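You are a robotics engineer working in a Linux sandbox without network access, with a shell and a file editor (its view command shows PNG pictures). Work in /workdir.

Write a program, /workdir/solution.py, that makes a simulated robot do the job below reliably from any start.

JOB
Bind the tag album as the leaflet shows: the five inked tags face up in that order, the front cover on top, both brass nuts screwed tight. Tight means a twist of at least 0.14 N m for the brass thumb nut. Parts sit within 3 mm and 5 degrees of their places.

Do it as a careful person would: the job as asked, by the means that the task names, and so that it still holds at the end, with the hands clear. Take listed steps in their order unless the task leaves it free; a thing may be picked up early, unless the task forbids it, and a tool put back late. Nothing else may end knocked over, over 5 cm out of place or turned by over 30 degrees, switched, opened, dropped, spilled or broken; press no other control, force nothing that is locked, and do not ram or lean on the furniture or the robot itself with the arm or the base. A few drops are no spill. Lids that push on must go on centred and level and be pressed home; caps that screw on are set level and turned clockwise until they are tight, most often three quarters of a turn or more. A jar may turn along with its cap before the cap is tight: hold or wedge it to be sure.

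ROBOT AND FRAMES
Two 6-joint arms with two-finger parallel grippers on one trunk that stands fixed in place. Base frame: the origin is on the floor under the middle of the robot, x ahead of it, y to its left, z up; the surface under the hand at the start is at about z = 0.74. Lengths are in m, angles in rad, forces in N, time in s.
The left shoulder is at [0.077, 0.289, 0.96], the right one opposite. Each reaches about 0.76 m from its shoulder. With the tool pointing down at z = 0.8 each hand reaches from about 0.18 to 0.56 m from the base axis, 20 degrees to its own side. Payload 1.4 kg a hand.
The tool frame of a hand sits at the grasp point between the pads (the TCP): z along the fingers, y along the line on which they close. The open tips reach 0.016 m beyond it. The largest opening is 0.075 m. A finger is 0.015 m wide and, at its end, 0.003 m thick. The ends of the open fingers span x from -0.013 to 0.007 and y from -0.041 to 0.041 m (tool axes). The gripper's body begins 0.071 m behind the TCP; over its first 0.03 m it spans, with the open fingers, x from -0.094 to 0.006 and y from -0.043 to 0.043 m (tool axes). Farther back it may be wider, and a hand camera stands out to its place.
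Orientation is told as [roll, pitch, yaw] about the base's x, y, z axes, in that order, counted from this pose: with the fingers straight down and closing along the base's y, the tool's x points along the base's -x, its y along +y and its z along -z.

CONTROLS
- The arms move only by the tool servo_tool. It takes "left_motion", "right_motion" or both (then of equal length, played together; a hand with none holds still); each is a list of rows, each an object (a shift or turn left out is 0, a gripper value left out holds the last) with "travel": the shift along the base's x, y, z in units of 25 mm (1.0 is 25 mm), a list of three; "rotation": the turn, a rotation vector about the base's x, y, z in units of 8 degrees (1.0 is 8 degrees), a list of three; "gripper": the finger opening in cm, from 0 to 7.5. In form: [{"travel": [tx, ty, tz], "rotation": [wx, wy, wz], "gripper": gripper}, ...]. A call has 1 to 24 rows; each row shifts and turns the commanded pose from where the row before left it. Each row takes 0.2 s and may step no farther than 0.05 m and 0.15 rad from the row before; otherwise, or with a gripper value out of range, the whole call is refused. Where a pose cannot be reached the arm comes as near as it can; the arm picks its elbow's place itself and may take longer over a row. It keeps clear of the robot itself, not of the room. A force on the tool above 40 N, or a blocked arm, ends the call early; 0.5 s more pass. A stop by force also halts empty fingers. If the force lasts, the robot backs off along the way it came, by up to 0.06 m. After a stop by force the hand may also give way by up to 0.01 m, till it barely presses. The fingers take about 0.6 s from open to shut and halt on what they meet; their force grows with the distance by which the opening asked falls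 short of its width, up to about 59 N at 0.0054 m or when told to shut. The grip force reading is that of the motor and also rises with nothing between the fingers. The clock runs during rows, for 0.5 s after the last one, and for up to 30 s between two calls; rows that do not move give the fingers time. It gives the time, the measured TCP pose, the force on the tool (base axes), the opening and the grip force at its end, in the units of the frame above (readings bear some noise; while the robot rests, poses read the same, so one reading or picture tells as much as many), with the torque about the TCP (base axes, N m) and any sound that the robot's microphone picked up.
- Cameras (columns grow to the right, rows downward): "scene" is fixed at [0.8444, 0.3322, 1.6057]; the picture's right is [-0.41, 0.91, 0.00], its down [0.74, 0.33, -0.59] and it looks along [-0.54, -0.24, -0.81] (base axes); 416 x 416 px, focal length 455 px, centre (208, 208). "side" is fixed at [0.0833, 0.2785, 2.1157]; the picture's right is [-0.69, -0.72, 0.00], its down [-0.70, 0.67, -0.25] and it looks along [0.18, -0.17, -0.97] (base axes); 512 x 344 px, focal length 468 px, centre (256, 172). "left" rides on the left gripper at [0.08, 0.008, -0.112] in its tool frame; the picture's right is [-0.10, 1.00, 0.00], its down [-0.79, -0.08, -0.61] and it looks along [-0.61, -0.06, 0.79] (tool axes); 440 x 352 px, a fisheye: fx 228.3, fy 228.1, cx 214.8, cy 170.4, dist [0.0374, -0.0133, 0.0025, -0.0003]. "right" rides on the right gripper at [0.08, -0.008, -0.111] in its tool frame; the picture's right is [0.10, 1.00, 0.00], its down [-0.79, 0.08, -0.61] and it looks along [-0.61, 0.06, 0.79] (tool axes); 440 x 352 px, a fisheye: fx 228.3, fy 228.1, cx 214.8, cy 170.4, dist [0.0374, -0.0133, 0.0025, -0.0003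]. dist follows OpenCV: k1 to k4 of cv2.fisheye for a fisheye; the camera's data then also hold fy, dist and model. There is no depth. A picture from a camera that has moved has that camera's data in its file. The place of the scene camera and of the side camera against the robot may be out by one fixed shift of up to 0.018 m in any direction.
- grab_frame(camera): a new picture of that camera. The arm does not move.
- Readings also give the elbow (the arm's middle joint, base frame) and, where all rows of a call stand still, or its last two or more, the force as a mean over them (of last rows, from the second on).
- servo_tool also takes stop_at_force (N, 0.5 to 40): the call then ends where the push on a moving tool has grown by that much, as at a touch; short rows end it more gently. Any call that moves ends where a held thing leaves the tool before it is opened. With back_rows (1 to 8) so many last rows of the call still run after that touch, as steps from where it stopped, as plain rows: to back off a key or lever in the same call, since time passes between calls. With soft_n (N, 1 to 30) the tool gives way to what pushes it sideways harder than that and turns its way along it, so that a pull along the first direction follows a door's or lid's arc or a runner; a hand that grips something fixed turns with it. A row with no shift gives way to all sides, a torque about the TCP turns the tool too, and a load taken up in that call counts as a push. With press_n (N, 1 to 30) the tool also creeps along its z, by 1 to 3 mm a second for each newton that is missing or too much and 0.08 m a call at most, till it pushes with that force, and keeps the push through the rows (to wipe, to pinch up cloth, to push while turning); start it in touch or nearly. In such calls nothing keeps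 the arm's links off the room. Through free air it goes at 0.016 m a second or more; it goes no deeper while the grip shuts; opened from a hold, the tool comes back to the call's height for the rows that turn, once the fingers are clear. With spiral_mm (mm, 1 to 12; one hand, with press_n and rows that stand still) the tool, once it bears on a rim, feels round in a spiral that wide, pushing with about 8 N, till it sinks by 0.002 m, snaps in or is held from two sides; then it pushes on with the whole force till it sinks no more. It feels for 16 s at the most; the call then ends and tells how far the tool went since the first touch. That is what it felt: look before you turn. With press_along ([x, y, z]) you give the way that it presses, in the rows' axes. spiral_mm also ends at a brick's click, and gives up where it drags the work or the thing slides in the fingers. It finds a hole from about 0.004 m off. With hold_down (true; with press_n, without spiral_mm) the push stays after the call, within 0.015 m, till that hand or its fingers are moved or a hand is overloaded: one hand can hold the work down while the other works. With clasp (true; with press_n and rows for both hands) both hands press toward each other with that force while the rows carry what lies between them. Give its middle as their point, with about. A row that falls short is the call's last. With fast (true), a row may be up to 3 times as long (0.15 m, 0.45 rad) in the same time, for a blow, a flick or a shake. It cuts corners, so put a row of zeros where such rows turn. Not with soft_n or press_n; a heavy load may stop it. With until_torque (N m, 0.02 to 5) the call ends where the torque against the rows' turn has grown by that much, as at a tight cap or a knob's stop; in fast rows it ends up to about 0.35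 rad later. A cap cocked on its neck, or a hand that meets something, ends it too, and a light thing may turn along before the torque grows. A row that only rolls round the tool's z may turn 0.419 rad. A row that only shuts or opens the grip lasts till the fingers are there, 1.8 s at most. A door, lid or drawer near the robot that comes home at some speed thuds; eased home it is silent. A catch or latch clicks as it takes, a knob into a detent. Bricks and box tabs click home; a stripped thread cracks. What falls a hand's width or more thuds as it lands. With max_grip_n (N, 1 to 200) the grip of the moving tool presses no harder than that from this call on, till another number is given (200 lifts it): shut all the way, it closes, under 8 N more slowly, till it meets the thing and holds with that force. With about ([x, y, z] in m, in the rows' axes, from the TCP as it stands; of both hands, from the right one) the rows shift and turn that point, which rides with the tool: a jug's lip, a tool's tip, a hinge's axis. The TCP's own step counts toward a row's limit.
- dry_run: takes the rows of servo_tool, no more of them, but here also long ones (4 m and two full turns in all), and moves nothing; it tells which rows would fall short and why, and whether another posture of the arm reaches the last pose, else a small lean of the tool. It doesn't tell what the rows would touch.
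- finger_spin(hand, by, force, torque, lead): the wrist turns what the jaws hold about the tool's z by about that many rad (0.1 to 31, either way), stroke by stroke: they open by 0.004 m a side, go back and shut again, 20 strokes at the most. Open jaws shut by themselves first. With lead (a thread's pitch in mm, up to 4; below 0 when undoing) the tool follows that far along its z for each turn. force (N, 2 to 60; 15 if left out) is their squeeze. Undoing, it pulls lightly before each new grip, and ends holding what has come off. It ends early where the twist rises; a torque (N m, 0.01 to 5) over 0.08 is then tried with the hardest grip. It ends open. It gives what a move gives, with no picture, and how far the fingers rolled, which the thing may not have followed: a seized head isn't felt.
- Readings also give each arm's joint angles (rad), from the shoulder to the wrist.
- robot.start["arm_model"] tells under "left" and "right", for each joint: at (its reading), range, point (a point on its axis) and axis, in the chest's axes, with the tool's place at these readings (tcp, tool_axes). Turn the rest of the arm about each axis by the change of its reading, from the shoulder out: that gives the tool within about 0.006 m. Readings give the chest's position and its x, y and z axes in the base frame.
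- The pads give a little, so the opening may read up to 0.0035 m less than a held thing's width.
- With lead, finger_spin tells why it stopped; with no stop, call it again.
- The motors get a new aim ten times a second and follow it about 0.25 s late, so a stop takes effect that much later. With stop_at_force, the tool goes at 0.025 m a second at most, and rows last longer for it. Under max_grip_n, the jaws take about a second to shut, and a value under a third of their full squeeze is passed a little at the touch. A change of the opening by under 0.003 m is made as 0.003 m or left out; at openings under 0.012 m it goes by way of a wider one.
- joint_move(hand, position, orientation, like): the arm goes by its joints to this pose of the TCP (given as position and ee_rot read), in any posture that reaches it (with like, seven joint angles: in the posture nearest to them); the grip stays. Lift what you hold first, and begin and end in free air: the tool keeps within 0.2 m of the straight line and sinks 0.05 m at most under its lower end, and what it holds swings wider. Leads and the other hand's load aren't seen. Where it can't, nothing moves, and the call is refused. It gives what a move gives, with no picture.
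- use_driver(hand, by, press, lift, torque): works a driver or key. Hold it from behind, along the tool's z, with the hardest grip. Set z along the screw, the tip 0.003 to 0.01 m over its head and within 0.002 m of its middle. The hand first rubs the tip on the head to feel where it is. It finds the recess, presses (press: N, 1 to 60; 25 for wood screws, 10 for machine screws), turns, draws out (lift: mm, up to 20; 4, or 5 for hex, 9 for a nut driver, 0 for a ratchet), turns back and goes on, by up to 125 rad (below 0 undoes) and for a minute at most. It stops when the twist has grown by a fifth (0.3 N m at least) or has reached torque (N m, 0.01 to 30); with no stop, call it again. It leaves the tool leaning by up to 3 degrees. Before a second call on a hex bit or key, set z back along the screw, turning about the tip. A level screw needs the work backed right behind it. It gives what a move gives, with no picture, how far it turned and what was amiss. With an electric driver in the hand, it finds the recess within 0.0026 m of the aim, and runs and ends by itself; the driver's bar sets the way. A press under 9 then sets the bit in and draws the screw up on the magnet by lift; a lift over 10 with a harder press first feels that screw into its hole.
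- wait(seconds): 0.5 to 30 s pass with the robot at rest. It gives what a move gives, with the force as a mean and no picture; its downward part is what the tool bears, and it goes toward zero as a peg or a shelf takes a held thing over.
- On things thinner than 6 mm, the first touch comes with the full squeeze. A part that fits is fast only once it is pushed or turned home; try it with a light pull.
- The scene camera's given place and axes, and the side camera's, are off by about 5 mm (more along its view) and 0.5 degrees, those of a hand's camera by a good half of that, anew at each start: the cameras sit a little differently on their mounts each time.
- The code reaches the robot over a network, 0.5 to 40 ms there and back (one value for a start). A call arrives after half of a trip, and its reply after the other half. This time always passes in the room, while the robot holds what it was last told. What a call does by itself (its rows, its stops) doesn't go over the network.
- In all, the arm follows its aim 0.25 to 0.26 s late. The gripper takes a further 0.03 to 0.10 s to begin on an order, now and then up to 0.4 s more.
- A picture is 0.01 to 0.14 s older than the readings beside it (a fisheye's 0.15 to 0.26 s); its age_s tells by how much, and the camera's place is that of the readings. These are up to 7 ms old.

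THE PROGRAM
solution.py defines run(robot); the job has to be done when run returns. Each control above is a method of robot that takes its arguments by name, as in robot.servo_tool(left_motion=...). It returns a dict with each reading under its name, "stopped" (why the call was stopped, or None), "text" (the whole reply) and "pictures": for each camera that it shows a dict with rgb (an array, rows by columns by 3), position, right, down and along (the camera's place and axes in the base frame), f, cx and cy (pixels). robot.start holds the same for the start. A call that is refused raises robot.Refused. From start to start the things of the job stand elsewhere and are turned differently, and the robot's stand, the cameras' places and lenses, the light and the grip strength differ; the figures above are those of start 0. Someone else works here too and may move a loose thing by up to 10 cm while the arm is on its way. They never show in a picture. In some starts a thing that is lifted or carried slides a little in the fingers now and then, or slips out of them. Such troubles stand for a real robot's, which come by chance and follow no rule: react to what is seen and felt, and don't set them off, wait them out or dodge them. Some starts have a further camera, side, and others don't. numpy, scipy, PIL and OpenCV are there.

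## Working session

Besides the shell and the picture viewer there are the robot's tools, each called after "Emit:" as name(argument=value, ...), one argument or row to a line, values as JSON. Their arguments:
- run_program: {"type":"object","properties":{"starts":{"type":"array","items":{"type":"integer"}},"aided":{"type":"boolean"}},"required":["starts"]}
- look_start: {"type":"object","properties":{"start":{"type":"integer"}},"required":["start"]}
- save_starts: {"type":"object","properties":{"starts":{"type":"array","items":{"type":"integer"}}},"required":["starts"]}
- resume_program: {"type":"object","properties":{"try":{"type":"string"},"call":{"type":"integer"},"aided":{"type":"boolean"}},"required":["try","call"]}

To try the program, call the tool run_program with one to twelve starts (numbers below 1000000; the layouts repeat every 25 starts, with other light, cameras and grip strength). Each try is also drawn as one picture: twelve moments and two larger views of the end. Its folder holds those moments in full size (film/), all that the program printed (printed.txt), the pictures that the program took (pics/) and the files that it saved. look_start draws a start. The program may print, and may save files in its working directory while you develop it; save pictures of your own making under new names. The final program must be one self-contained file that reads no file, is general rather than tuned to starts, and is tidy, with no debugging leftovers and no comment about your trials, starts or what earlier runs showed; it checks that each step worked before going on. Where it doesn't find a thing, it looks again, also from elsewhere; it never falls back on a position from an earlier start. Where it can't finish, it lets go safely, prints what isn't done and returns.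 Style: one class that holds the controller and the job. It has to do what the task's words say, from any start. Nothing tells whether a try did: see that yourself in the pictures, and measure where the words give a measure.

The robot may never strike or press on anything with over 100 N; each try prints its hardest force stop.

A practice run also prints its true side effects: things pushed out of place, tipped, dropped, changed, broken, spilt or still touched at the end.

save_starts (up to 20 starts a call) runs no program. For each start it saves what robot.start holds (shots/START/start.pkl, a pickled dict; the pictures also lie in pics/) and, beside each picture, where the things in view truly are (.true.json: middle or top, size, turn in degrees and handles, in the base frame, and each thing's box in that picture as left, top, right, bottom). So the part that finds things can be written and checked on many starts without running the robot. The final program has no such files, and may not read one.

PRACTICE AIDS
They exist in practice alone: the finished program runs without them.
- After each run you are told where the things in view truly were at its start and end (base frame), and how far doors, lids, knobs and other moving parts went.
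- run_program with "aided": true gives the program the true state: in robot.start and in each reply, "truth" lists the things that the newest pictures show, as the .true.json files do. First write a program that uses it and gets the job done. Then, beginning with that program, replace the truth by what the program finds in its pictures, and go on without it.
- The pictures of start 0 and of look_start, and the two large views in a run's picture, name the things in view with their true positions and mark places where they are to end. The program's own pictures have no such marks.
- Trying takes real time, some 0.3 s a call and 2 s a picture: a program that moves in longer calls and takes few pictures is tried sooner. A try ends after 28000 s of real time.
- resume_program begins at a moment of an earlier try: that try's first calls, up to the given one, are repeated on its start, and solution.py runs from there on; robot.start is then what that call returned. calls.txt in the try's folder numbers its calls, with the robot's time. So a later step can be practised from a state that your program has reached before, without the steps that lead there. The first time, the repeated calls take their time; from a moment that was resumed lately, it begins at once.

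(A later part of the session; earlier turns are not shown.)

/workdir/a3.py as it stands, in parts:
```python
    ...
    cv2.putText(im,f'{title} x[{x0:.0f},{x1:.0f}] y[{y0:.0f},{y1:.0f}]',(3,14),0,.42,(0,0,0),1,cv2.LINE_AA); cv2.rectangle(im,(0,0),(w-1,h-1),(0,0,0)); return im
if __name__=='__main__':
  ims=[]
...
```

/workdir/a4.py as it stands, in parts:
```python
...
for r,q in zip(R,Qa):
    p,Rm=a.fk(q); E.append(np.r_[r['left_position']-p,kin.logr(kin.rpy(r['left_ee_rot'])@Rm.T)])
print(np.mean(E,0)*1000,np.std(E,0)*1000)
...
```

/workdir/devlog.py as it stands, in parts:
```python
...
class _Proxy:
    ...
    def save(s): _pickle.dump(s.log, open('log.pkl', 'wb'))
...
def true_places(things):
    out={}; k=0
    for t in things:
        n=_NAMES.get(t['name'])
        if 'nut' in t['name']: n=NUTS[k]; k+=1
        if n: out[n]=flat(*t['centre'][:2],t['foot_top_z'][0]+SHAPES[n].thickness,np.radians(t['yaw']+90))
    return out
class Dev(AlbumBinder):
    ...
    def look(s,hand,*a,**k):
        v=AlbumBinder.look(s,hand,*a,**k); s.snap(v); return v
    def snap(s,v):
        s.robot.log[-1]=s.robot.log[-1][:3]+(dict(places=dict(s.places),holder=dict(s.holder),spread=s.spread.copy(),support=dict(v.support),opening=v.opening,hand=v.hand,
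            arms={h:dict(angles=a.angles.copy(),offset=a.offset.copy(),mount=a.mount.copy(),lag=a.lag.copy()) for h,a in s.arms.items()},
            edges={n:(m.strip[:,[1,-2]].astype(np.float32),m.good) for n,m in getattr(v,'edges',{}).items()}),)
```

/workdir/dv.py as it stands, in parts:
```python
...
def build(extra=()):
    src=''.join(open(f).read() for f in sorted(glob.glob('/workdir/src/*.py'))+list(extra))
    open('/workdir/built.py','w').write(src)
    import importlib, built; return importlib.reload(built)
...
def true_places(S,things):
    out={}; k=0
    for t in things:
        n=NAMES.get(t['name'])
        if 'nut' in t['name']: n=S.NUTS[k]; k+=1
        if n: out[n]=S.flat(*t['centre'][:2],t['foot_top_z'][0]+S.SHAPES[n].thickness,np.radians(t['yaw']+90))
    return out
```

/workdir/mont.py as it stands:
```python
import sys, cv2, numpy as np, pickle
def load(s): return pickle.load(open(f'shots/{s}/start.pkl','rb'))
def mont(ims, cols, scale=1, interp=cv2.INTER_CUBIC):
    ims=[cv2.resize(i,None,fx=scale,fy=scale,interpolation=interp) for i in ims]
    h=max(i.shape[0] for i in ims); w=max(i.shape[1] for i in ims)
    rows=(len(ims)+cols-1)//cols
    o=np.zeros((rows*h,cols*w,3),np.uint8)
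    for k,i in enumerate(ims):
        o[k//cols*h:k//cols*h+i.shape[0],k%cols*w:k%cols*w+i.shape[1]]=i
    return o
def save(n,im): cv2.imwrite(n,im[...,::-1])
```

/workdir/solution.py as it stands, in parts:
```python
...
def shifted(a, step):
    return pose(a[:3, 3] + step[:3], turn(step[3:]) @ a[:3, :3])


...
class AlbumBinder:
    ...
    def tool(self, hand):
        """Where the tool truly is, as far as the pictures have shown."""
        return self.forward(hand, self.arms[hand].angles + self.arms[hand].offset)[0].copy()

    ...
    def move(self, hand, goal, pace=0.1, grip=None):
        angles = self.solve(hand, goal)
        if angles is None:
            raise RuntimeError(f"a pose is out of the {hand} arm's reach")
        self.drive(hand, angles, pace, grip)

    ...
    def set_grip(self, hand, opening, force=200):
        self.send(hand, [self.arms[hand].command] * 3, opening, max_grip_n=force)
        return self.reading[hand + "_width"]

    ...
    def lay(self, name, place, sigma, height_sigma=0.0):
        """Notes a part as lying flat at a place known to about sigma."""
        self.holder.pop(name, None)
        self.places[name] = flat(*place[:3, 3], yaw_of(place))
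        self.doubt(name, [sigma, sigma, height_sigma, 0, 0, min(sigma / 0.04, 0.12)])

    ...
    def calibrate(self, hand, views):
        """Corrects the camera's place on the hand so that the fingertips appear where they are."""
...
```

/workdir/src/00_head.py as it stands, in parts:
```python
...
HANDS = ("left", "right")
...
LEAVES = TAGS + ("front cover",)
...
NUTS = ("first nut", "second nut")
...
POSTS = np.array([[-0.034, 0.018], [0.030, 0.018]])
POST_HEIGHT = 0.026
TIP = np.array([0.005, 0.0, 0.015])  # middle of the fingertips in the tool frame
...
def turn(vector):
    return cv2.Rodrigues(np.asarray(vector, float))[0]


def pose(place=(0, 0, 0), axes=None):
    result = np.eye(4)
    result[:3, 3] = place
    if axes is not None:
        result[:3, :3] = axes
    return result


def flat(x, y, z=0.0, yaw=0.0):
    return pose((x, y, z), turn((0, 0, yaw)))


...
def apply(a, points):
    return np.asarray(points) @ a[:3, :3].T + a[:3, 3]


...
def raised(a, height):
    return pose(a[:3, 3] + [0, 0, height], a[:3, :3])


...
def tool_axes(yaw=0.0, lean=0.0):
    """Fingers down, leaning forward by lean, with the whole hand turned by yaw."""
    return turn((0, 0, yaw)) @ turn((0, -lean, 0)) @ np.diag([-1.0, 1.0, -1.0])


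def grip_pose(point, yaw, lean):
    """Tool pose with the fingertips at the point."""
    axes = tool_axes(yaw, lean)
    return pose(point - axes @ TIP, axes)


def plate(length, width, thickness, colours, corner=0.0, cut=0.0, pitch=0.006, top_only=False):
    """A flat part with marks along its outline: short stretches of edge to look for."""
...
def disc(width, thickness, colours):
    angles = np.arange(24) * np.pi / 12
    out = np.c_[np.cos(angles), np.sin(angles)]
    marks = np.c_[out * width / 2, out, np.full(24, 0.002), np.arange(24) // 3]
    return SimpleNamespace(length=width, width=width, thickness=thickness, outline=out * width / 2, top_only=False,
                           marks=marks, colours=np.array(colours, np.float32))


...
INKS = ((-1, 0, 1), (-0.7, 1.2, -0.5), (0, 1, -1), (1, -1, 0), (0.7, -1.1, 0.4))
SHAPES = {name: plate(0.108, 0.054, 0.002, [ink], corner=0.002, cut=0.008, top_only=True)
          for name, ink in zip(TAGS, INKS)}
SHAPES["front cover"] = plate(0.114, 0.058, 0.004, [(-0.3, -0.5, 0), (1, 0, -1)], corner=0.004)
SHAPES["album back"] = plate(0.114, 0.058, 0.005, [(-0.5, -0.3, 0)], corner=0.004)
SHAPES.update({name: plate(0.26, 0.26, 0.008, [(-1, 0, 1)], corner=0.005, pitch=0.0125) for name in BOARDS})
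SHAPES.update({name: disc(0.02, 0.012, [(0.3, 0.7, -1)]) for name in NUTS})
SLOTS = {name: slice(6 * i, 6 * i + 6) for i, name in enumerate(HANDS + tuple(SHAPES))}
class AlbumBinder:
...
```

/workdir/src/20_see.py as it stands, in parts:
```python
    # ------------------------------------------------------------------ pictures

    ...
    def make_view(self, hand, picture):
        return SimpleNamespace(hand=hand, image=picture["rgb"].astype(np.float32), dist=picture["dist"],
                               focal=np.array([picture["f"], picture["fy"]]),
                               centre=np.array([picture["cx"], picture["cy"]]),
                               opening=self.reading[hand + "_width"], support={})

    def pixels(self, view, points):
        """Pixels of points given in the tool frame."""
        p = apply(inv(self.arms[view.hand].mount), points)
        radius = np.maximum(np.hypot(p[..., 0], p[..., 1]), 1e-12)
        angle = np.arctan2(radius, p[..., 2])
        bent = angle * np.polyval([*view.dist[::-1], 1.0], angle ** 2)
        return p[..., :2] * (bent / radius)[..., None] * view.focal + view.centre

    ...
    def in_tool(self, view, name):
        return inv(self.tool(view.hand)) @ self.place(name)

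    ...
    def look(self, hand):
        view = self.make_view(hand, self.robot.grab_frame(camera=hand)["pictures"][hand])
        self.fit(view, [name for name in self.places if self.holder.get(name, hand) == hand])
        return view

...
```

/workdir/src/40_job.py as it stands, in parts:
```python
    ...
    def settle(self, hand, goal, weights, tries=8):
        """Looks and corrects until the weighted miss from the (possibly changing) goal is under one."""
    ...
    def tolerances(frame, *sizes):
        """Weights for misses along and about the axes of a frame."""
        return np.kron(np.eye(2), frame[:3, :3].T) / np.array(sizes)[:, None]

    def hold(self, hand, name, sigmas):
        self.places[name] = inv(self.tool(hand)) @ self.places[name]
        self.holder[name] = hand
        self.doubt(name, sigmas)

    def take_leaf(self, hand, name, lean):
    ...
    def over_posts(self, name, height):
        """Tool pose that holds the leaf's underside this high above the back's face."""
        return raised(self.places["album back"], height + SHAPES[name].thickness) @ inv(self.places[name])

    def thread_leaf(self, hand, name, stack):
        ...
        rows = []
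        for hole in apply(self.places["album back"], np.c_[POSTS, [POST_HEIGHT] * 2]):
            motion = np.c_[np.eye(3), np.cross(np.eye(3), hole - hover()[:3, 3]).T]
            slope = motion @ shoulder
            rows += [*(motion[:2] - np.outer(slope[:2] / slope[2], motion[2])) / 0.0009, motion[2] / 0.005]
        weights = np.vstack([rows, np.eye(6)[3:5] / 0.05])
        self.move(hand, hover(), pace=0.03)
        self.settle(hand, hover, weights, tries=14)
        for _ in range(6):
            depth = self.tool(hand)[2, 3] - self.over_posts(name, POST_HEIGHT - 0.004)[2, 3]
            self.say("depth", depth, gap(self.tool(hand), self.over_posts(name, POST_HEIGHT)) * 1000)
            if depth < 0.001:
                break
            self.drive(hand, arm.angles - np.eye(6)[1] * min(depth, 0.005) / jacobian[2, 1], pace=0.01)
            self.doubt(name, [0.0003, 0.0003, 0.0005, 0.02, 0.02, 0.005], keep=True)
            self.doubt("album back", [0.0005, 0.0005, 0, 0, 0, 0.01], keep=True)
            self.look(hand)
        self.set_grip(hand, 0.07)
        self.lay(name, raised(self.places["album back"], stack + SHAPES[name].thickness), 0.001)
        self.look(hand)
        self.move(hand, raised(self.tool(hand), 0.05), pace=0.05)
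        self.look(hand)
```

Emit:
run_program(
  starts=[5],
  aided=true,
)

```text
start 5: the program ran to its end; ended at 165 s after 152 calls; force stops 0; side effects: none; picture: runs/009_start5/film.png
truly, at the start (base frame, m): album back middle [0.394, -0.055, 0.755], turned -101.0 degrees; blue album tag middle [0.348, 0.189, 0.757], turned -79.0 degrees; green album tag middle [0.483, 0.217, 0.757], turned -79.0 degrees; yellow album tag middle [0.365, 0.105, 0.757], turned -79.0 degrees; orange album tag middle [0.331, 0.274, 0.757], turned -79.0 degrees; pink album tag middle [0.37, -0.242, 0.757], turned -97.0 degrees; album front cover middle [0.36, -0.327, 0.758], turned -97.0 degrees; brass thumb nut middle [0.481, -0.261, 0.754], turned 83.0 degrees; brass thumb nut middle [0.483, -0.315, 0.754], turned 160.0 degrees; album tag board middle [0.408, 0.202, 0.748], turned -79.0 degrees; album cover board middle [0.422, -0.335, 0.748], turned -97.0 degrees; album leaflet middle [0.696, -0.079, 0.873], turned -85.0 degrees
truly, at the end (base frame, m): album back middle [0.393, -0.054, 0.755], turned -101.0 degrees; blue album tag middle [0.393, -0.054, 0.747], turned -100.0 degrees; green album tag middle [0.392, -0.053, 0.75], turned -100.0 degrees; yellow album tag middle [0.393, -0.053, 0.752], turned -101.0 degrees; orange album tag middle [0.392, -0.054, 0.754], turned -100.0 degrees; pink album tag middle [0.37, -0.242, 0.757], turned -97.0 degrees; album front cover middle [0.36, -0.327, 0.758], turned -97.0 degrees; brass thumb nut middle [0.481, -0.261, 0.754], turned 83.0 degrees; brass thumb nut middle [0.483, -0.315, 0.754], turned 160.0 degrees; album tag board middle [0.408, 0.202, 0.748], turned -79.0 degrees;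 album cover board middle [0.422, -0.335, 0.748], turned -97.0 degrees; album leaflet middle [0.696, -0.079, 0.873], turned -85.0 degrees
 0.1 -1.8  0.3 -1.5 -2.5  1.1]
   19 width 0.0535 7.3
   28 settle 0 1.7 [-1.2  1.1 -2.2  5.3  6.2  0.2]
   30 settle 1 1.75 [-1.1  1.2 -2.   6.6  5.6 -3.8]
   32 settle 2 0.55 [-0.4  0.5 -1.8  3.6  2.8 -2.9]
   32 depth 0.010815115268490216 [-1.6  1.8 -6.8 11.5 10.  -2.9]
   34 depth 0.00866981817281387 [-1.   1.1 -4.7  8.2  5.  -3.2]
   36 depth 0.0031459444742441 [ 0.4 -0.4  0.9 -0.7 -3.  -1.5]
   38 depth 0.0029848268048477955 [ 0.7 -0.5  1.  -2.1 -3.  -1.3]
   40 depth 0.0023895923649260853 [ 0.4 -0.5  1.6 -3.1 -3.3 -1.3]
   42 depth 0.002373635959742937 [ 0.4 -0.5  1.6 -2.8 -3.5 -0.9]
green tag
   54 settle 0 1.54 [  2.9  -1.6   1.3  -5.2 -11.   -2.1]
   56 settle 1 0.6 [-1.5 -0.7  0.7 -0.4  6.5 -1.6]
   57 width 0.0537 6.9
   66 settle 0 1.27 [0.1 0.4 1.  1.9 0.1 1.1]
   68 settle 1 1.12 [ 0.1  0.4  0.9  1.5 -0.1  3.4]
   70 settle 2 0.96 [ 0.   0.1  0.9 -0.3 -0.1  8.6]
   70 depth 0.008110355818480519 [-1.1  1.4 -4.1  7.7  7.   8.6]
   72 depth 0.004229524529460793 [-0.1  0.3 -0.2  2.9  1.   9. ]
   74 depth 0.0018386532944629774 [ 0.5 -0.4  2.2 -2.5 -3.8  8.5]
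   76 depth -0.0013499273542674217 [ 0.4 -0.7  5.3 -6.2 -9.1  3.4]
yellow tag
   86 settle 0 1.37 [ 0.6 -0.3  2.  -4.  -8.5 -2.9]
   88 settle 1 0.52 [-0.6  0.4 -0.7 -0.9 -2.2  1.9]
   89 width 0.0534 10.0
   98 settle 0 0.89 [-0.4 -0.3 -0.3  0.4 -0.8  0.6]
   98 depth 0.009348143741391146 [-1.6  0.9 -5.3  8.3  6.4  0.6]
   100 depth 0.0036432137080278926 [-0.1 -0.8  0.4 -0.1 -3.6  0.1]
   102 depth 0.0031555005685381943 [ 0.1 -0.9  0.8 -1.8 -5.  -0.7]
   104 depth 0.00293462067701844 [ 0.1 -0.8  1.1 -0.3 -5.3  0.1]
   106 depth 0.0027642658566984224 [ 0.2 -0.6  1.2 -1.9 -5.3  0. ]
   108 depth 0.002628962480294428 [ 0.2 -0.6  1.4 -1.8 -5.5 -0.2]
orange tag
   120 settle 0 2.0 [  3.1  -0.5   2.6  -0.5 -18.4  -1.3]
   122 settle 1 1.26 [-2.3  0.1 -1.7  2.9  6.8 -0.7]
   124 settle 2 1.8 [ 0.9 -0.3  2.6 -0.2 -9.3  0.5]
   126 settle 3 0.41 [-1.5 -0.1 -0.3  1.3  2.   1. ]
   127 width 0.0533 11.4
   136 settle 0 2.66 [ 0.9  1.4 -2.2  9.4  1.9  4.9]
   138 settle 1 0.63 [ 0.4 -0.   0.2  2.7  3.4 -2.3]
   138 depth 0.008821550226015717 [-0.7  1.2 -4.8 10.6 10.6 -2.3]
   140 depth 0.0025062170103055115 [ 0.9 -0.6  1.5  3.6 -0.9 -0.8]
   142 depth 0.0024532834463618647 [ 0.9 -0.7  1.5  6.4 -1.6 -0.2]
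   144 depth 0.0024033111466807977 [ 0.9 -0.7  1.6  4.7 -1.6 -0.4]
   146 depth 0.001248351787161095 [ 1.  -1.   2.8  3.6 -4.1 -0.3]
   148 depth 0.00047346329577391266 [ 1.  -1.3  3.5  1.1 -4.1  0.4]
```

```bash
cd /workdir; cat > vw.py <<'E'
import sys; from dv import *
def restore(S,L,i):
    b=S.AlbumBinder(types.SimpleNamespace(start=L[0][2])); m=L[i][3]
    b.reading=[r for n,k,r,_ in L[:i+1] if 'left_position' in r][-1]
    b.places=dict(m['places']); b.holder=dict(m['holder']); b.spread=m['spread'].copy()
    for h,d in m['arms'].items(): b.arms[h].__dict__.update({k:v.copy() for k,v in d.items()})
    v=b.make_view(m['hand'],L[i][2]['pictures'][m['hand']]); return b,v,m
def show(S,L,i,scale=2,box=(60,0,380,250),raw=False,gamma=.75):
    b,v,m=restore(S,L,i)
    im=cv2.resize((255*(v.image/255.)**gamma).astype(np.uint8),None,fx=scale,fy=scale,interpolation=cv2.INTER_CUBIC)
    P=lambda u:tuple(int(round(x)) for x in np.clip(((np.asarray(u)+.5)*scale-.5)*8,-1e6,1e6))
    if not raw:
        for n,(st,good) in m['edges'].items():
            for s,g in zip(st,good): cv2.line(im,P(s[0]),P(s[1]),(0,255,255) if g else (255,0,0),1,cv2.LINE_AA,3)
        if 'album back' in b.places:
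            for p in S.POSTS: cv2.circle(im,P(b.pixels(v,S.apply(b.in_tool(v,'album back'),[*p,S.POST_HEIGHT]))),10,(255,255,255),-1,cv2.LINE_AA,3)
        for n in b.holder:
            for p in (S.POSTS if n in S.LEAVES else [(0,0)]): cv2.circle(im,P(b.pixels(v,S.apply(b.in_tool(v,n),[*p,0]))),20,(0,255,0),1,cv2.LINE_AA,3)
    x0,y0,x1,y1=[int(t*scale) for t in box]; im=im[y0:y1,x0:x1].copy(); cv2.putText(im,str(i),(4,18),0,.6,(255,255,0),2); return im
if __name__=='__main__':
    import argparse; A=argparse.ArgumentParser(); A.add_argument('run'); A.add_argument('calls'); A.add_argument('-s',type=float,default=1.6); A.add_argument('-c',type=int,default=3); A.add_argument('-b',default='60,0,380,250'); A.add_argument('-r',action='store_true'); A.add_argument('-v',action='store_true'); a=A.parse_args()
    S=build(); L=pickle.load(open(glob.glob(f'runs/{a.run}*/log.pkl')[0],'rb')); idx=[]
    for t in a.calls.split(','):
        lo,hi=(t.split('-')*2)[:2]; idx+=[i for i in range(int(lo),min(int(hi)+1,len(L))) if L[i][0]=='grab_frame' and isinstance(L[i][3],dict)]
    if a.v:
        for i in idx: print(i,{k:(round(x[0],2),x[1]) for k,x in L[i][3]['support'].items()})
    save('v/a.png',mont([show(S,L,i,a.s,[int(x) for x in a.b.split(',')],a.r) for i in idx],a.c))
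E
python vw.py 009 20-28,36,42-47; head -12 runs/009_start5/printed.txt
```

```text
calib True [ 0.1 -4.7 -0.4]
{'album back': (np.float64(1.0), 52), 'blue tag': (np.float64(0.8958333333333334), 48), 'green tag': (np.float64(1.0), 41), 'yellow tag': (np.float64(0.8541666666666666), 48), 'orange tag': (np.float64(1.0), 47), 'pink tag': (np.float64(1.0), 18), 'tag board': (np.float64(0.9310344827586207), 58), 'cover board': (np.float64(1.0), 20)} [  8.7 -10.1  17.  -13.2  28.1  17.2]
{'album back': (np.float64(1.0), 52), 'blue tag': (np.float64(0.8541666666666666), 48), 'green tag': (np.float64(1.0), 48), 'yellow tag': (np.float64(1.0), 48), 'orange tag': (np.float64(0.8222222222222222), 45), 'tag board': (np.float64(0.9821428571428571), 56), 'cover board': (np.float64(1.0), 1)} [ 10.8 -13.1  14.7  -9.1  22.8  20.3]
blue tag
   18 settle 0 0.92 [ 0.1 -1.8  0.3 -1.5 -2.5  1.1]
   19 width 0.0535 7.3
   28 settle 0 1.7 [-1.2  1.1 -2.2  5.3  6.2  0.2]
   30 settle 1 1.75 [-1.1  1.2 -2.   6.6  5.6 -3.8]
   32 settle 2 0.55 [-0.4  0.5 -1.8  3.6  2.8 -2.9]
   32 depth 0.010815115268490216 [-1.6  1.8 -6.8 11.5 10.  -2.9]
   34 depth 0.00866981817281387 [-1.   1.1 -4.7  8.2  5.  -3.2]
   36 depth 0.0031459444742441 [ 0.4 -0.4  0.9 -0.7 -3.  -1.5]
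```

View /workdir/v/a.png

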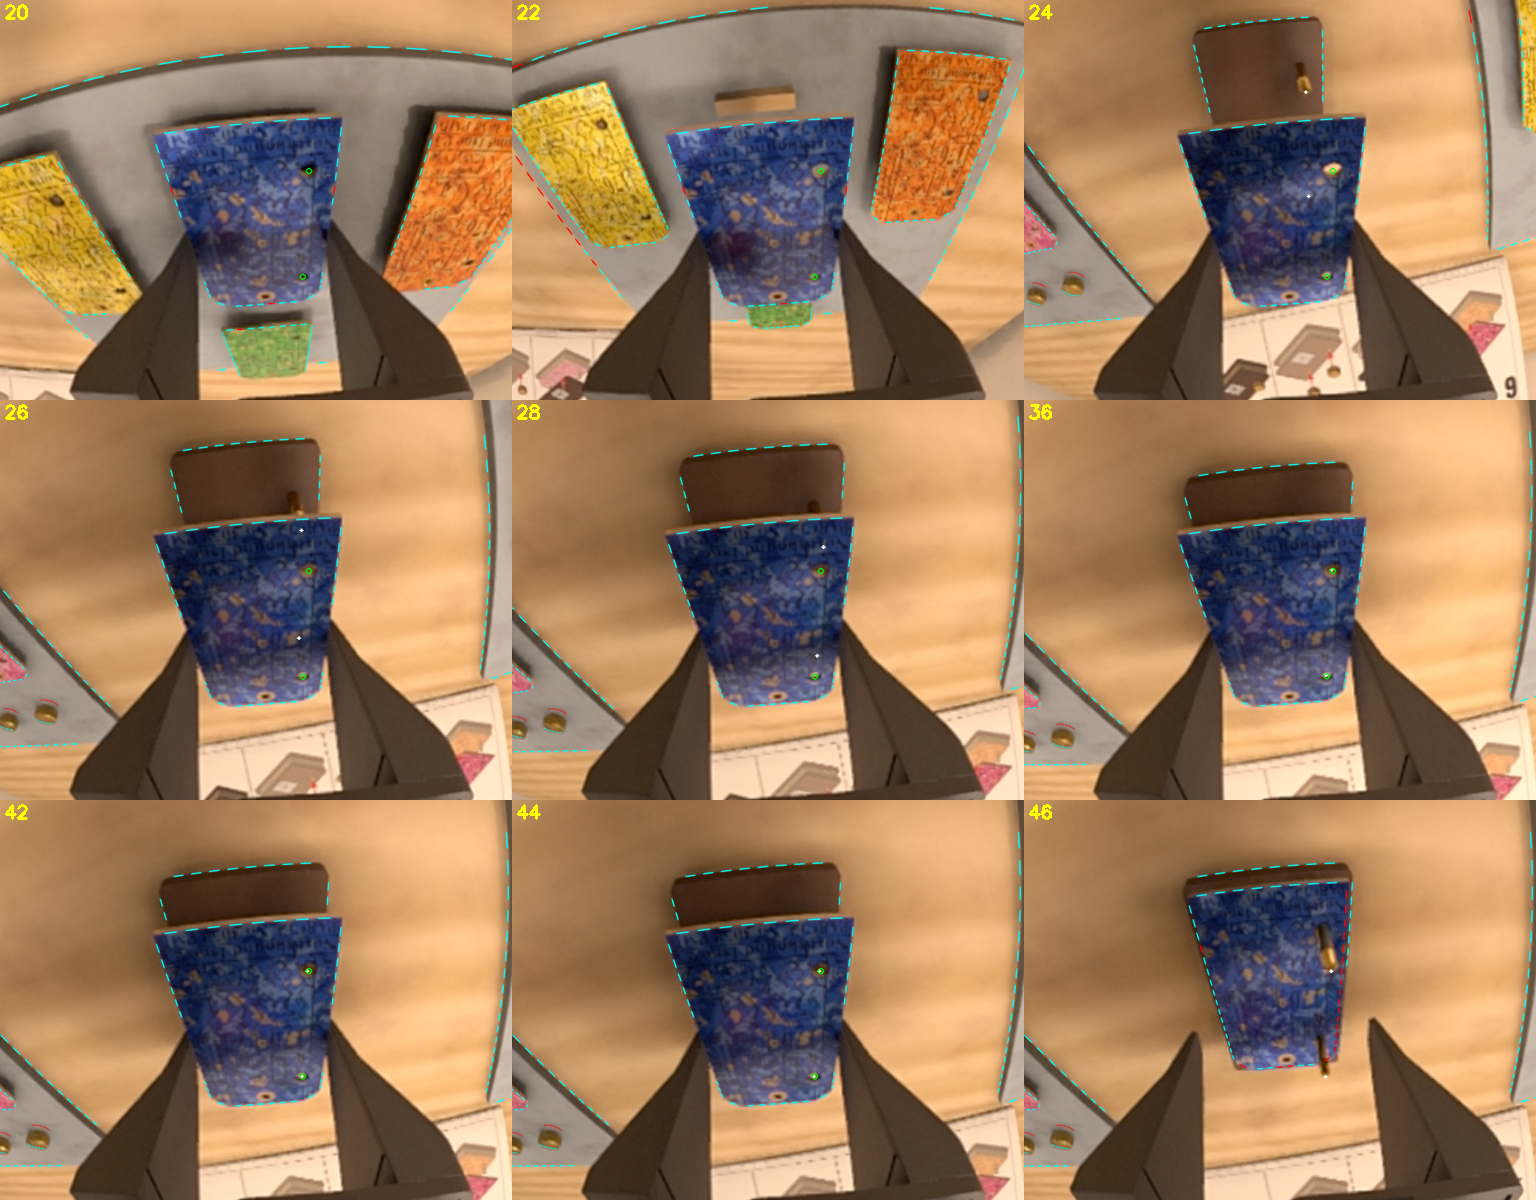

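```bash
cd /workdir; python vw.py 009 34-36,42,72-76,100,108,140,148 -s 5 -b 220,80,285,190 -c 5 -r; python - <<'E'
import pickle
L=pickle.load(open('runs/009_start5/log.pkl','rb'))
for t in L[-1][2]['truth']: print(t)
for i in list(range(33,44,2))+list(range(71,78,2))+list(range(99,110,2)): print(i,L[i][2]['left_wrist_force'],L[i][2]['left_joint angles'])
E
```

```text
{'name': 'album back', 'centre': [0.393, -0.054, 0.755], 'size': [0.058, 0.114, 0.031], 'yaw': -101.0, 'tilt': 0, 'foot_top_z': [0.74, 0.771]}
{'name': 'blue album tag', 'centre': [0.393, -0.054, 0.747], 'size': [0.054, 0.108, 0.002], 'yaw': -100.0, 'tilt': 0, 'foot_top_z': [0.746, 0.748]}
{'name': 'green album tag', 'centre': [0.392, -0.053, 0.75], 'size': [0.054, 0.108, 0.002], 'yaw': -100.0, 'tilt': 0, 'foot_top_z': [0.748, 0.751]}
{'name': 'yellow album tag', 'centre': [0.393, -0.053, 0.752], 'size': [0.054, 0.108, 0.002], 'yaw': -101.0, 'tilt': 0, 'foot_top_z': [0.751, 0.753]}
{'name': 'orange album tag', 'centre': [0.392, -0.054, 0.754], 'size': [0.054, 0.108, 0.002], 'yaw': -100.0, 'tilt': 0, 'foot_top_z': [0.753, 0.756]}
{'name': 'pink album tag', 'centre': [0.37, -0.242, 0.757], 'size': [0.054, 0.108, 0.002], 'yaw': -97.0, 'tilt': 0, 'foot_top_z': [0.756, 0.758]}
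{'name': 'album front cover', 'centre': [0.36, -0.327, 0.758], 'size': [0.058, 0.114, 0.005], 'yaw': -97.0, 'tilt': 0, 'foot_top_z': [0.756, 0.761]}
{'name': 'brass thumb nut', 'centre': [0.481, -0.261, 0.754], 'size': [0.02, 0.02, 0.012], 'yaw': 83.0, 'tilt': 0, 'foot_top_z': [0.748, 0.76]}
{'name': 'brass thumb nut', 'centre': [0.483, -0.315, 0.754], 'size': [0.02, 0.02, 0.012], 'yaw': 160.0, 'tilt': 0, 'foot_top_z': [0.748, 0.76]}
{'name': 'album tag board', 'centre': [0.408, 0.202, 0.748], 'size': [0.26, 0.26, 0.016], 'yaw': -79.0, 'tilt': 0, 'foot_top_z': [0.74, 0.756]}
{'name': 'album cover board', 'centre': [0.422, -0.335, 0.748], 'size': [0.26, 0.26, 0.016], 'yaw': -97.0, 'tilt': 0, 'foot_top_z': [0.74, 0.756]}
{'name': 'album leaflet', 'centre': [0.696, -0.079, 0.873], 'size': [0.42, 0.193, 0.265], 'yaw': -85.0, 'tilt': 0, 'foot_top_z': [0.74, 1.005]}
33 [-0.5, 0.4, 0.1] [0.833, 0.878, 0.0, 1.323, 0.656, 1.752, 0.614]
35 [-1.4, 2.1, -1.0] [0.833, 0.89, 0.0, 1.323, 0.656, 1.752, 0.614]
37 [0.2, 0.3, 0.7] [0.833, 0.89, 0.0, 1.323, 0.656, 1.752, 0.614]
39 [0.2, -0.4, 0.4] [0.833, 0.892, 0.0, 1.323, 0.654, 1.752, 0.614]
41 [0.2, -0.9, 0.2] [0.833, 0.892, 0.0, 1.323, 0.654, 1.752, 0.614]
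43 [-1.1, 1.1, 0.3] [0.833, 0.892, 0.0, 1.323, 0.654, 1.752, 0.614]
71 [-1.5, 1.9, -0.5] [0.833, 0.883, 0.0, 1.339, 0.628, 1.759, 0.607]
73 [-0.7, 1.1, -0.2] [0.833, 0.89, 0.0, 1.337, 0.628, 1.759, 0.607]
75 [0.2, 0.0, -0.3] [0.833, 0.895, 0.0, 1.337, 0.628, 1.759, 0.607]
77 [0.1, -0.8, -0.1] [0.833, 0.895, 0.0, 1.337, 0.628, 1.759, 0.607]
99 [1.4, -1.3, -0.1] [0.836, 0.89, 0.0, 1.316, 0.668, 1.761, 0.613]
101 [-2.3, 1.6, -0.4] [0.836, 0.892, 0.0, 1.316, 0.67, 1.761, 0.613]
103 [-0.7, 0.3, 0.5] [0.836, 0.894, 0.0, 1.316, 0.668, 1.761, 0.613]
105 [-1.6, 1.3, 0.5] [0.836, 0.894, 0.0, 1.314, 0.668, 1.761, 0.613]
107 [-0.9, 1.8, -0.3] [0.834, 0.894, 0.0, 1.314, 0.668, 1.761, 0.613]
109 [-0.9, 0.9, -1.0] [0.833, 0.895, 0.0, 1.314, 0.668, 1.761, 0.613]
```

View /workdir/v/a.png

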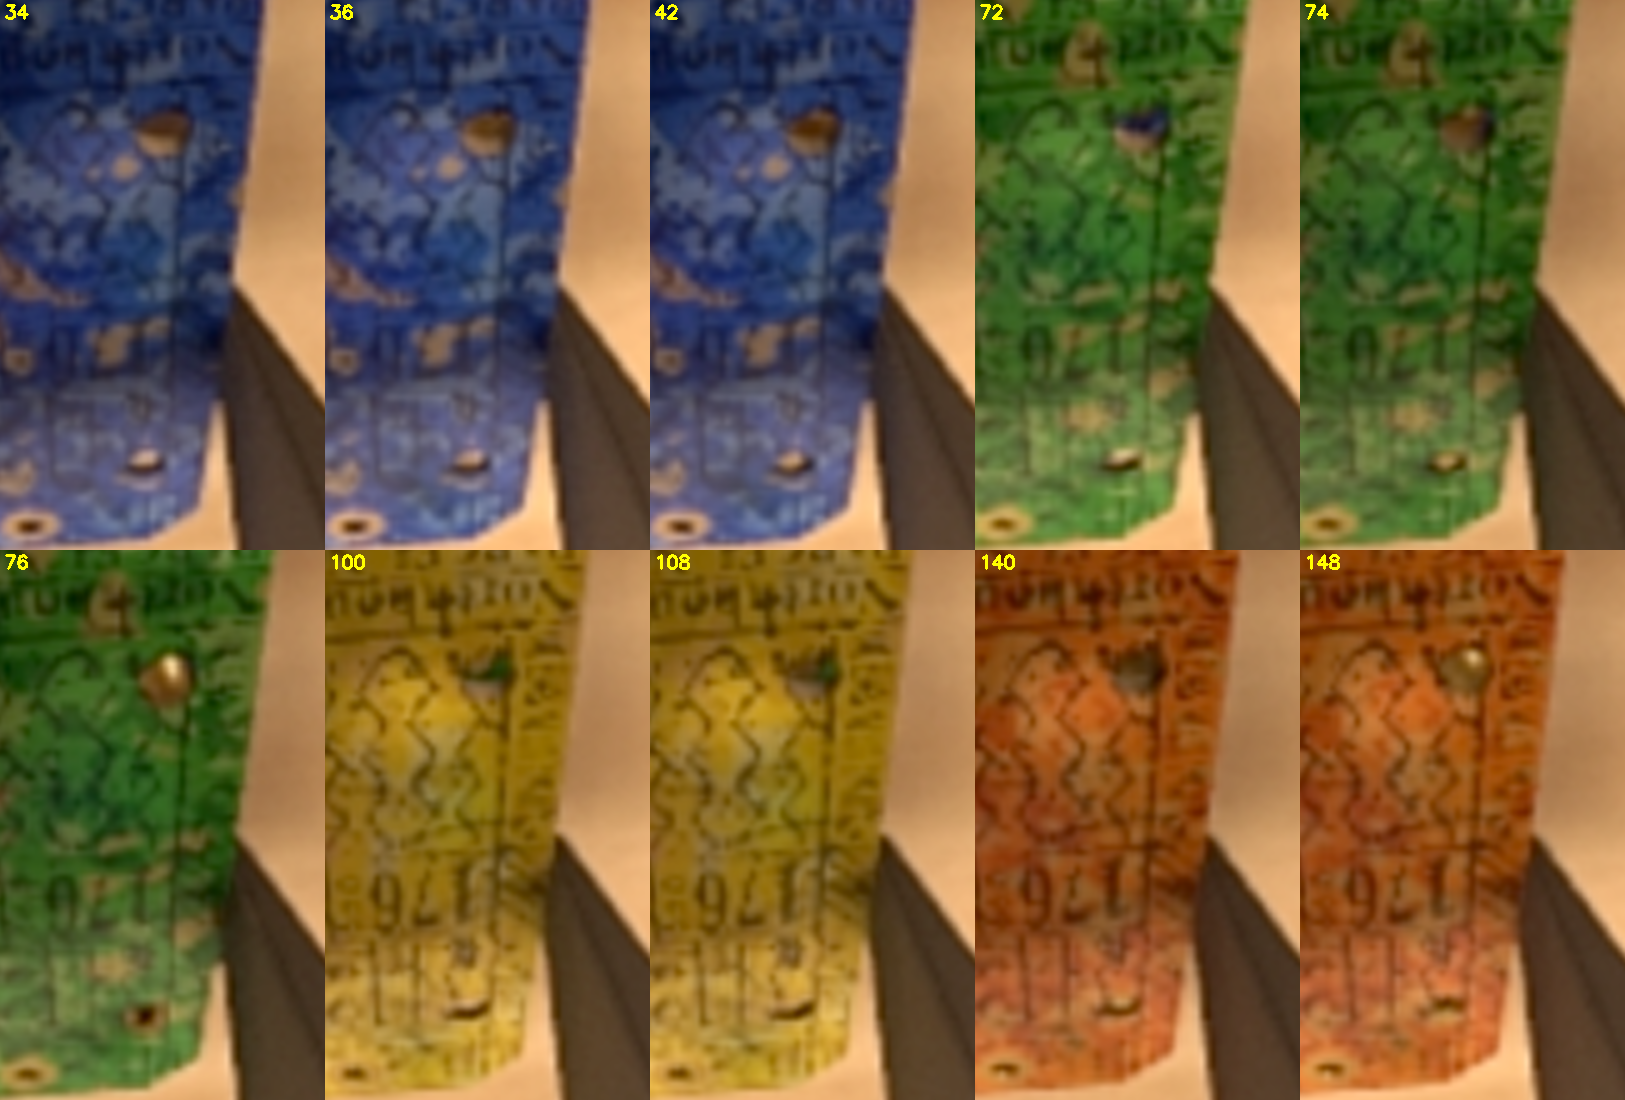

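```bash
cd /workdir; python - <<'E'
s=open('src/00_head.py').read()
s=s.replace('POST_HEIGHT = 0.026','POST_HEIGHT = 0.025').replace('plate(0.108, 0.054, 0.002,','plate(0.108, 0.054, 0.0024,').replace('plate(0.114, 0.058, 0.004,','plate(0.114, 0.058, 0.0048,').replace('plate(0.114, 0.058, 0.005,','plate(0.114, 0.058, 0.0058,')
s=s.replace('disc(0.02, 0.012,','disc(0.02, 0.007,')
open('src/00_head.py','w').write(s)
s=open('src/40_job.py').read()
s=s.replace('''        for _ in range(6):
            depth = self.tool(hand)[2, 3] - self.over_posts(name, POST_HEIGHT - 0.004)[2, 3]''','''        for attempt in range(6):
            depth = self.tool(hand)[2, 3] - self.over_posts(name, POST_HEIGHT - 0.005)[2, 3]''')
s=s.replace('''np.eye(6)[1] * min(depth, 0.005) / jacobian[2, 1], pace=0.01)''','''np.eye(6)[1] * (depth + 0.001 * attempt) / jacobian[2, 1], pace=0.01)''')
open('src/40_job.py','w').write(s)
s=open('devlog.py').read()
s=s.replace("t['foot_top_z'][0]+SHAPES[n].thickness,","t['foot_top_z'][0]+(.012 if 'nut' in n else SHAPES[n].thickness),")
open('devlog.py','w').write(s)
s=open('dv.py').read()
s=s.replace("t['foot_top_z'][0]+S.SHAPES[n].thickness,","t['foot_top_z'][0]+(.012 if 'nut' in n else S.SHAPES[n].thickness),")
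open('dv.py','w').write(s)
E
cat > exp8.py <<'E'

def run(robot):
    p=_Proxy(robot); b=Dev(p)
    try:
        T=true_places(robot.start['truth'])
        for h,sg in (('left',1),('right',-1)):
            V=[]
            for y in (.15,.25,.35):
                b.move(h,pose((.32,y*sg,.93),tool_axes(0,.3))); V.append(b.look(h))
            m=b.arms[h].mount.copy(); print('calib',b.calibrate(h,V),(b.arms[h].mount-m)[:3,3]*1000)
        for n,A in T.items(): b.lay(n,A,.002)
        for h in HANDS: b.look(h); b.look(h)
        for i,n in enumerate(LEAVES):
            h='left' if i<4 else 'right'
            if i==4: b.move('left',pose((.32,.3,.93),tool_axes(0,.3)))
            print(n); b.take_leaf(h,n,.35); b.thread_leaf(h,n,.0024*i)
        n=NUTS[0]; h='right'
        goal=lambda: grip_pose(b.places[n][:3,3]+[0,0,-.007],0.3,0)
        b.move(h,raised(goal(),.08),grip=.045); b.look(h)
        b.move(h,raised(goal(),.03)); b.look(h)
        b.move(h,goal(),pace=.03)
        b.settle(h,goal,b.tolerances(flat(0,0,0,.3),.0012,.0015,.0012,.025,.025,.1))
        print(b.set_grip(h,0,20))
        b.hold(h,n,[.001,.002,.0005,.01,.01,0]); b.look(h)
        b.move(h,raised(b.tool(h),.05)); b.look(h)
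        b.move(h,pose((.40,-.05,.93),tool_axes(.6,0))); b.look(h)
        b.move('left',pose((.40,.05,.93),turn((0,0,-1.2))@turn((0,-.95,0))@tool_axes())); b.look('left')
        print(b.places[n])
    finally: p.save()
E
cat src/*.py devlog.py exp8.py > solution.py
```

```text
(no output)
```

Emit:
run_program(
  starts=[5],
  aided=true,
)

```text
start 5: the program crashed; ended at 235 s after 197 calls; force stops 0; side effects: album nut is still touched; picture: runs/010_start5/film.png
truly, at the start (base frame, m): album back middle [0.394, -0.055, 0.755], turned -101.0 degrees; blue album tag middle [0.348, 0.189, 0.757], turned -79.0 degrees; green album tag middle [0.483, 0.217, 0.757], turned -79.0 degrees; yellow album tag middle [0.365, 0.105, 0.757], turned -79.0 degrees; orange album tag middle [0.331, 0.274, 0.757], turned -79.0 degrees; pink album tag middle [0.37, -0.242, 0.757], turned -97.0 degrees; album front cover middle [0.36, -0.327, 0.758], turned -97.0 degrees; brass thumb nut middle [0.481, -0.261, 0.754], turned 83.0 degrees; brass thumb nut middle [0.483, -0.315, 0.754], turned 160.0 degrees; album tag board middle [0.408, 0.202, 0.748], turned -79.0 degrees; album cover board middle [0.422, -0.335, 0.748], turned -97.0 degrees; album leaflet middle [0.696, -0.079, 0.873], turned -85.0 degrees
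truly, at the end (base frame, m): album back middle [0.388, -0.054, 0.755], turned -101.0 degrees; blue album tag middle [0.388, -0.054, 0.747], turned -101.0 degrees; green album tag middle [0.388, -0.054, 0.749], turned -101.0 degrees; yellow album tag middle [0.388, -0.054, 0.752], turned -101.0 degrees; orange album tag middle [0.388, -0.054, 0.754], turned -101.0 degrees; pink album tag middle [0.388, -0.054, 0.756], turned -101.0 degrees; album front cover middle [0.387, -0.055, 0.76], turned -101.0 degrees; brass thumb nut middle [0.481, -0.26, 0.801], turned 84.0 degrees; brass thumb nut middle [0.483, -0.315, 0.754], turned 160.0 degrees; album cover board middle [0.422, -0.335, 0.748], turned -97.0 degrees; album tag board middle [0.408, 0.202, 0.748], turned -79.0 degrees; album leaflet middle [0.696, -0.079, 0.873], turned -85.0 degrees
.48 [-0.7 -0.9  0.4 -0.2 -0.1 -0. ]
   77 width 0.0536 7.8
   86 settle 0 2.42 [ 1.4 -1.5  1.7 -2.9 -7.8  2.7]
   88 settle 1 1.36 [ 0.9 -0.9  1.3 -0.6 -6.2  3.1]
   90 settle 2 1.95 [-0.4  0.6  0.9  5.5 -1.1  3.3]
   92 settle 3 4.28 [  2.1  -2.1   1.3  -6.2 -11.5   3.2]
   94 settle 4 0.44 [ 0.3 -0.2  0.9  2.4 -4.6  3.9]
   94 depth 0.009127778281554422 [-0.9  1.1 -4.1 10.4  2.7  3.8]
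   96 depth -0.0008105839515344382 [  0.5  -1.8   5.8  -1.9 -15.1   3.4]
orange tag
   106 settle 0 0.71 [ 0.4 -0.2  1.  -1.  -6.5 -0.2]
   107 width 0.0537 7.0
   116 settle 0 1.41 [-0.   1.2 -1.6  5.4  2.8  1.3]
   118 settle 1 0.77 [-0.1  0.6 -1.5  1.4  2.9 11.6]
   118 depth 0.011457694670356289 [-1.3  1.9 -6.5  9.4 10.  11.6]
   120 depth 0.004223378266177802 [ 0.6 -0.3  0.8  1.1 -2.3 14.6]
   122 depth -0.0011341733899342676 [  1.5  -1.9   6.1 -13.7  17.1  11.5]
pink tag
   133 settle 0 1.44 [ 1.5  0.3  2.1  0.6 -4.7 -5.1]
   135 settle 1 0.2 [ 0.2  0.   0.2 -0.5  2.  -4.8]
   136 width 0.0535 7.2
   145 settle 0 2.52 [-1.6 -1.7 -1.8 -1.1  4.7 -5. ]
   147 settle 1 1.79 [ 0.7  0.1 -0.5  6.5 -4.8 -6.8]
   149 settle 2 0.58 [ 0.1 -0.1 -0.5  3.3 -0.8 10.8]
   149 depth 0.01052279756469121 [-1.5 -1.4 -5.5 -4.5  9.2 10.8]
   151 depth 0.004350812118218306 [ 0.6  0.1  0.6  6.1 -2.4 16.4]
   153 depth -0.001169908258788377 [ 1.   1.2  6.2 11.4 -5.4  8.5]
front cover
   163 settle 0 1.43 [ 2.6  0.4  1.9 -0.5 -8.4  1. ]
   165 settle 1 0.43 [-1.1  0.8  0.3  0.3 -0.2  0.3]
   166 width 0.0577 7.4
   175 settle 0 2.07 [-0.5 -1.2 -0.1 -0.5  3.4 -2.2]
   177 settle 1 1.05 [ -0.4  -0.6  -0.1   3.2   1.5 -14. ]
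   177 depth 0.010144565041856568 [ -2.   -1.8  -5.1  -4.7  11.4 -14. ]
   179 depth 0.003306187374309877 [  0.2  -0.1   1.7   6.2   3.2 -12.9]
   181 depth -0.001584053620963255 [ 1.5  1.3  6.6  7.2 -0.6 -3.4]
   191 settle 0 2.54 [-2.2  0.9 -2.  -0.9 12.7 -1.1]
   193 settle 1 0.95 [ 0.7 -0.1 -0.8 -6.   5.9  0.9]
0.0189
Traceback (most recent call last):
  File "solution.py", line 594, in run
    b.move(h,pose((.40,-.05,.93),tool_axes(.6,0))); b.look(h)
    ~~~~~~^^^^^^^^^^^^^^^^^^^^^^^^^^^^^^^^^^^^^^^^
  File "solution.py", line 251, in move
    raise RuntimeError(f"a pose is out of the {hand} arm's reach")
RuntimeError: a pose is out of the right arm's reach
```

```bash
cd /workdir; python - <<'E'
s=open('devlog.py').read()
s=s.replace("lag=a.lag.copy())","lag=a.lag.copy(),command=a.command.copy())")
s+='''def resume(p,blob):
    import base64,zlib
    st,m,reading=_pickle.loads(zlib.decompress(base64.b64decode(blob)))
    p.start=st; p.log[0]=('start',{},st,None); b=Dev(p); b.reading=reading
    b.places=dict(m['places']); b.holder=dict(m['holder']); b.spread=m['spread'].copy()
    for h,d in m['arms'].items(): b.arms[h].__dict__.update(d)
    b.__dict__.update(m.get('extra',{}))
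    return b
'''
open('devlog.py','w').write(s)
E
cat > mk.py <<'E'
"""mk.py exp.py [run call]: builds solution.py for a practice run, optionally with the state at a grab_frame call embedded"""
import sys,glob,pickle,zlib,base64,numpy as np
from dv import *
src=''.join(open(f).read() for f in sorted(glob.glob('src/*.py'))+['devlog.py'])
if len(sys.argv)>2:
    S=build(); L=pickle.load(open(glob.glob(f'runs/{sys.argv[2]}*/log.pkl')[0],'rb')); i=int(sys.argv[3]); m=dict(L[i][3]); m.pop('edges')
    st=dict(L[0][2]); st['pictures']={k:{a:b for a,b in p.items() if a!='rgb'} for k,p in st['pictures'].items()}
    for h in S.HANDS:
        if 'command' not in m['arms'][h]:
            C=S.AlbumBinder(types.SimpleNamespace(start=L[0][2])).arms[h].command
            for n,k,r,_ in L[1:i+1]:
                for row in k.get(h+'_motion',[]): C=S.shifted(C,np.r_[np.array(row['travel'])*.025,np.array(row['rotation'])*np.radians(8)])
            m['arms'][h]['command']=C
    reading=[r for n,k,r,_ in L[:i+1] if 'left_position' in r][-1]; reading={k:v for k,v in reading.items() if k!='pictures'}
    src+='BLOB=%r\n'%base64.b64encode(zlib.compress(pickle.dumps((st,m,reading))))
open('solution.py','w').write(src+open(sys.argv[1]).read())
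E
python vw.py 010 183-197 -s 3 -b 130,60,300,210 -c 3; tail -5 runs/010_start5/calls.txt
```

```text
193 229.2 s grab_frame
194 232.5 s servo_tool
195 232.5 s grab_frame
196 234.5 s servo_tool
197 234.5 s grab_frame
```

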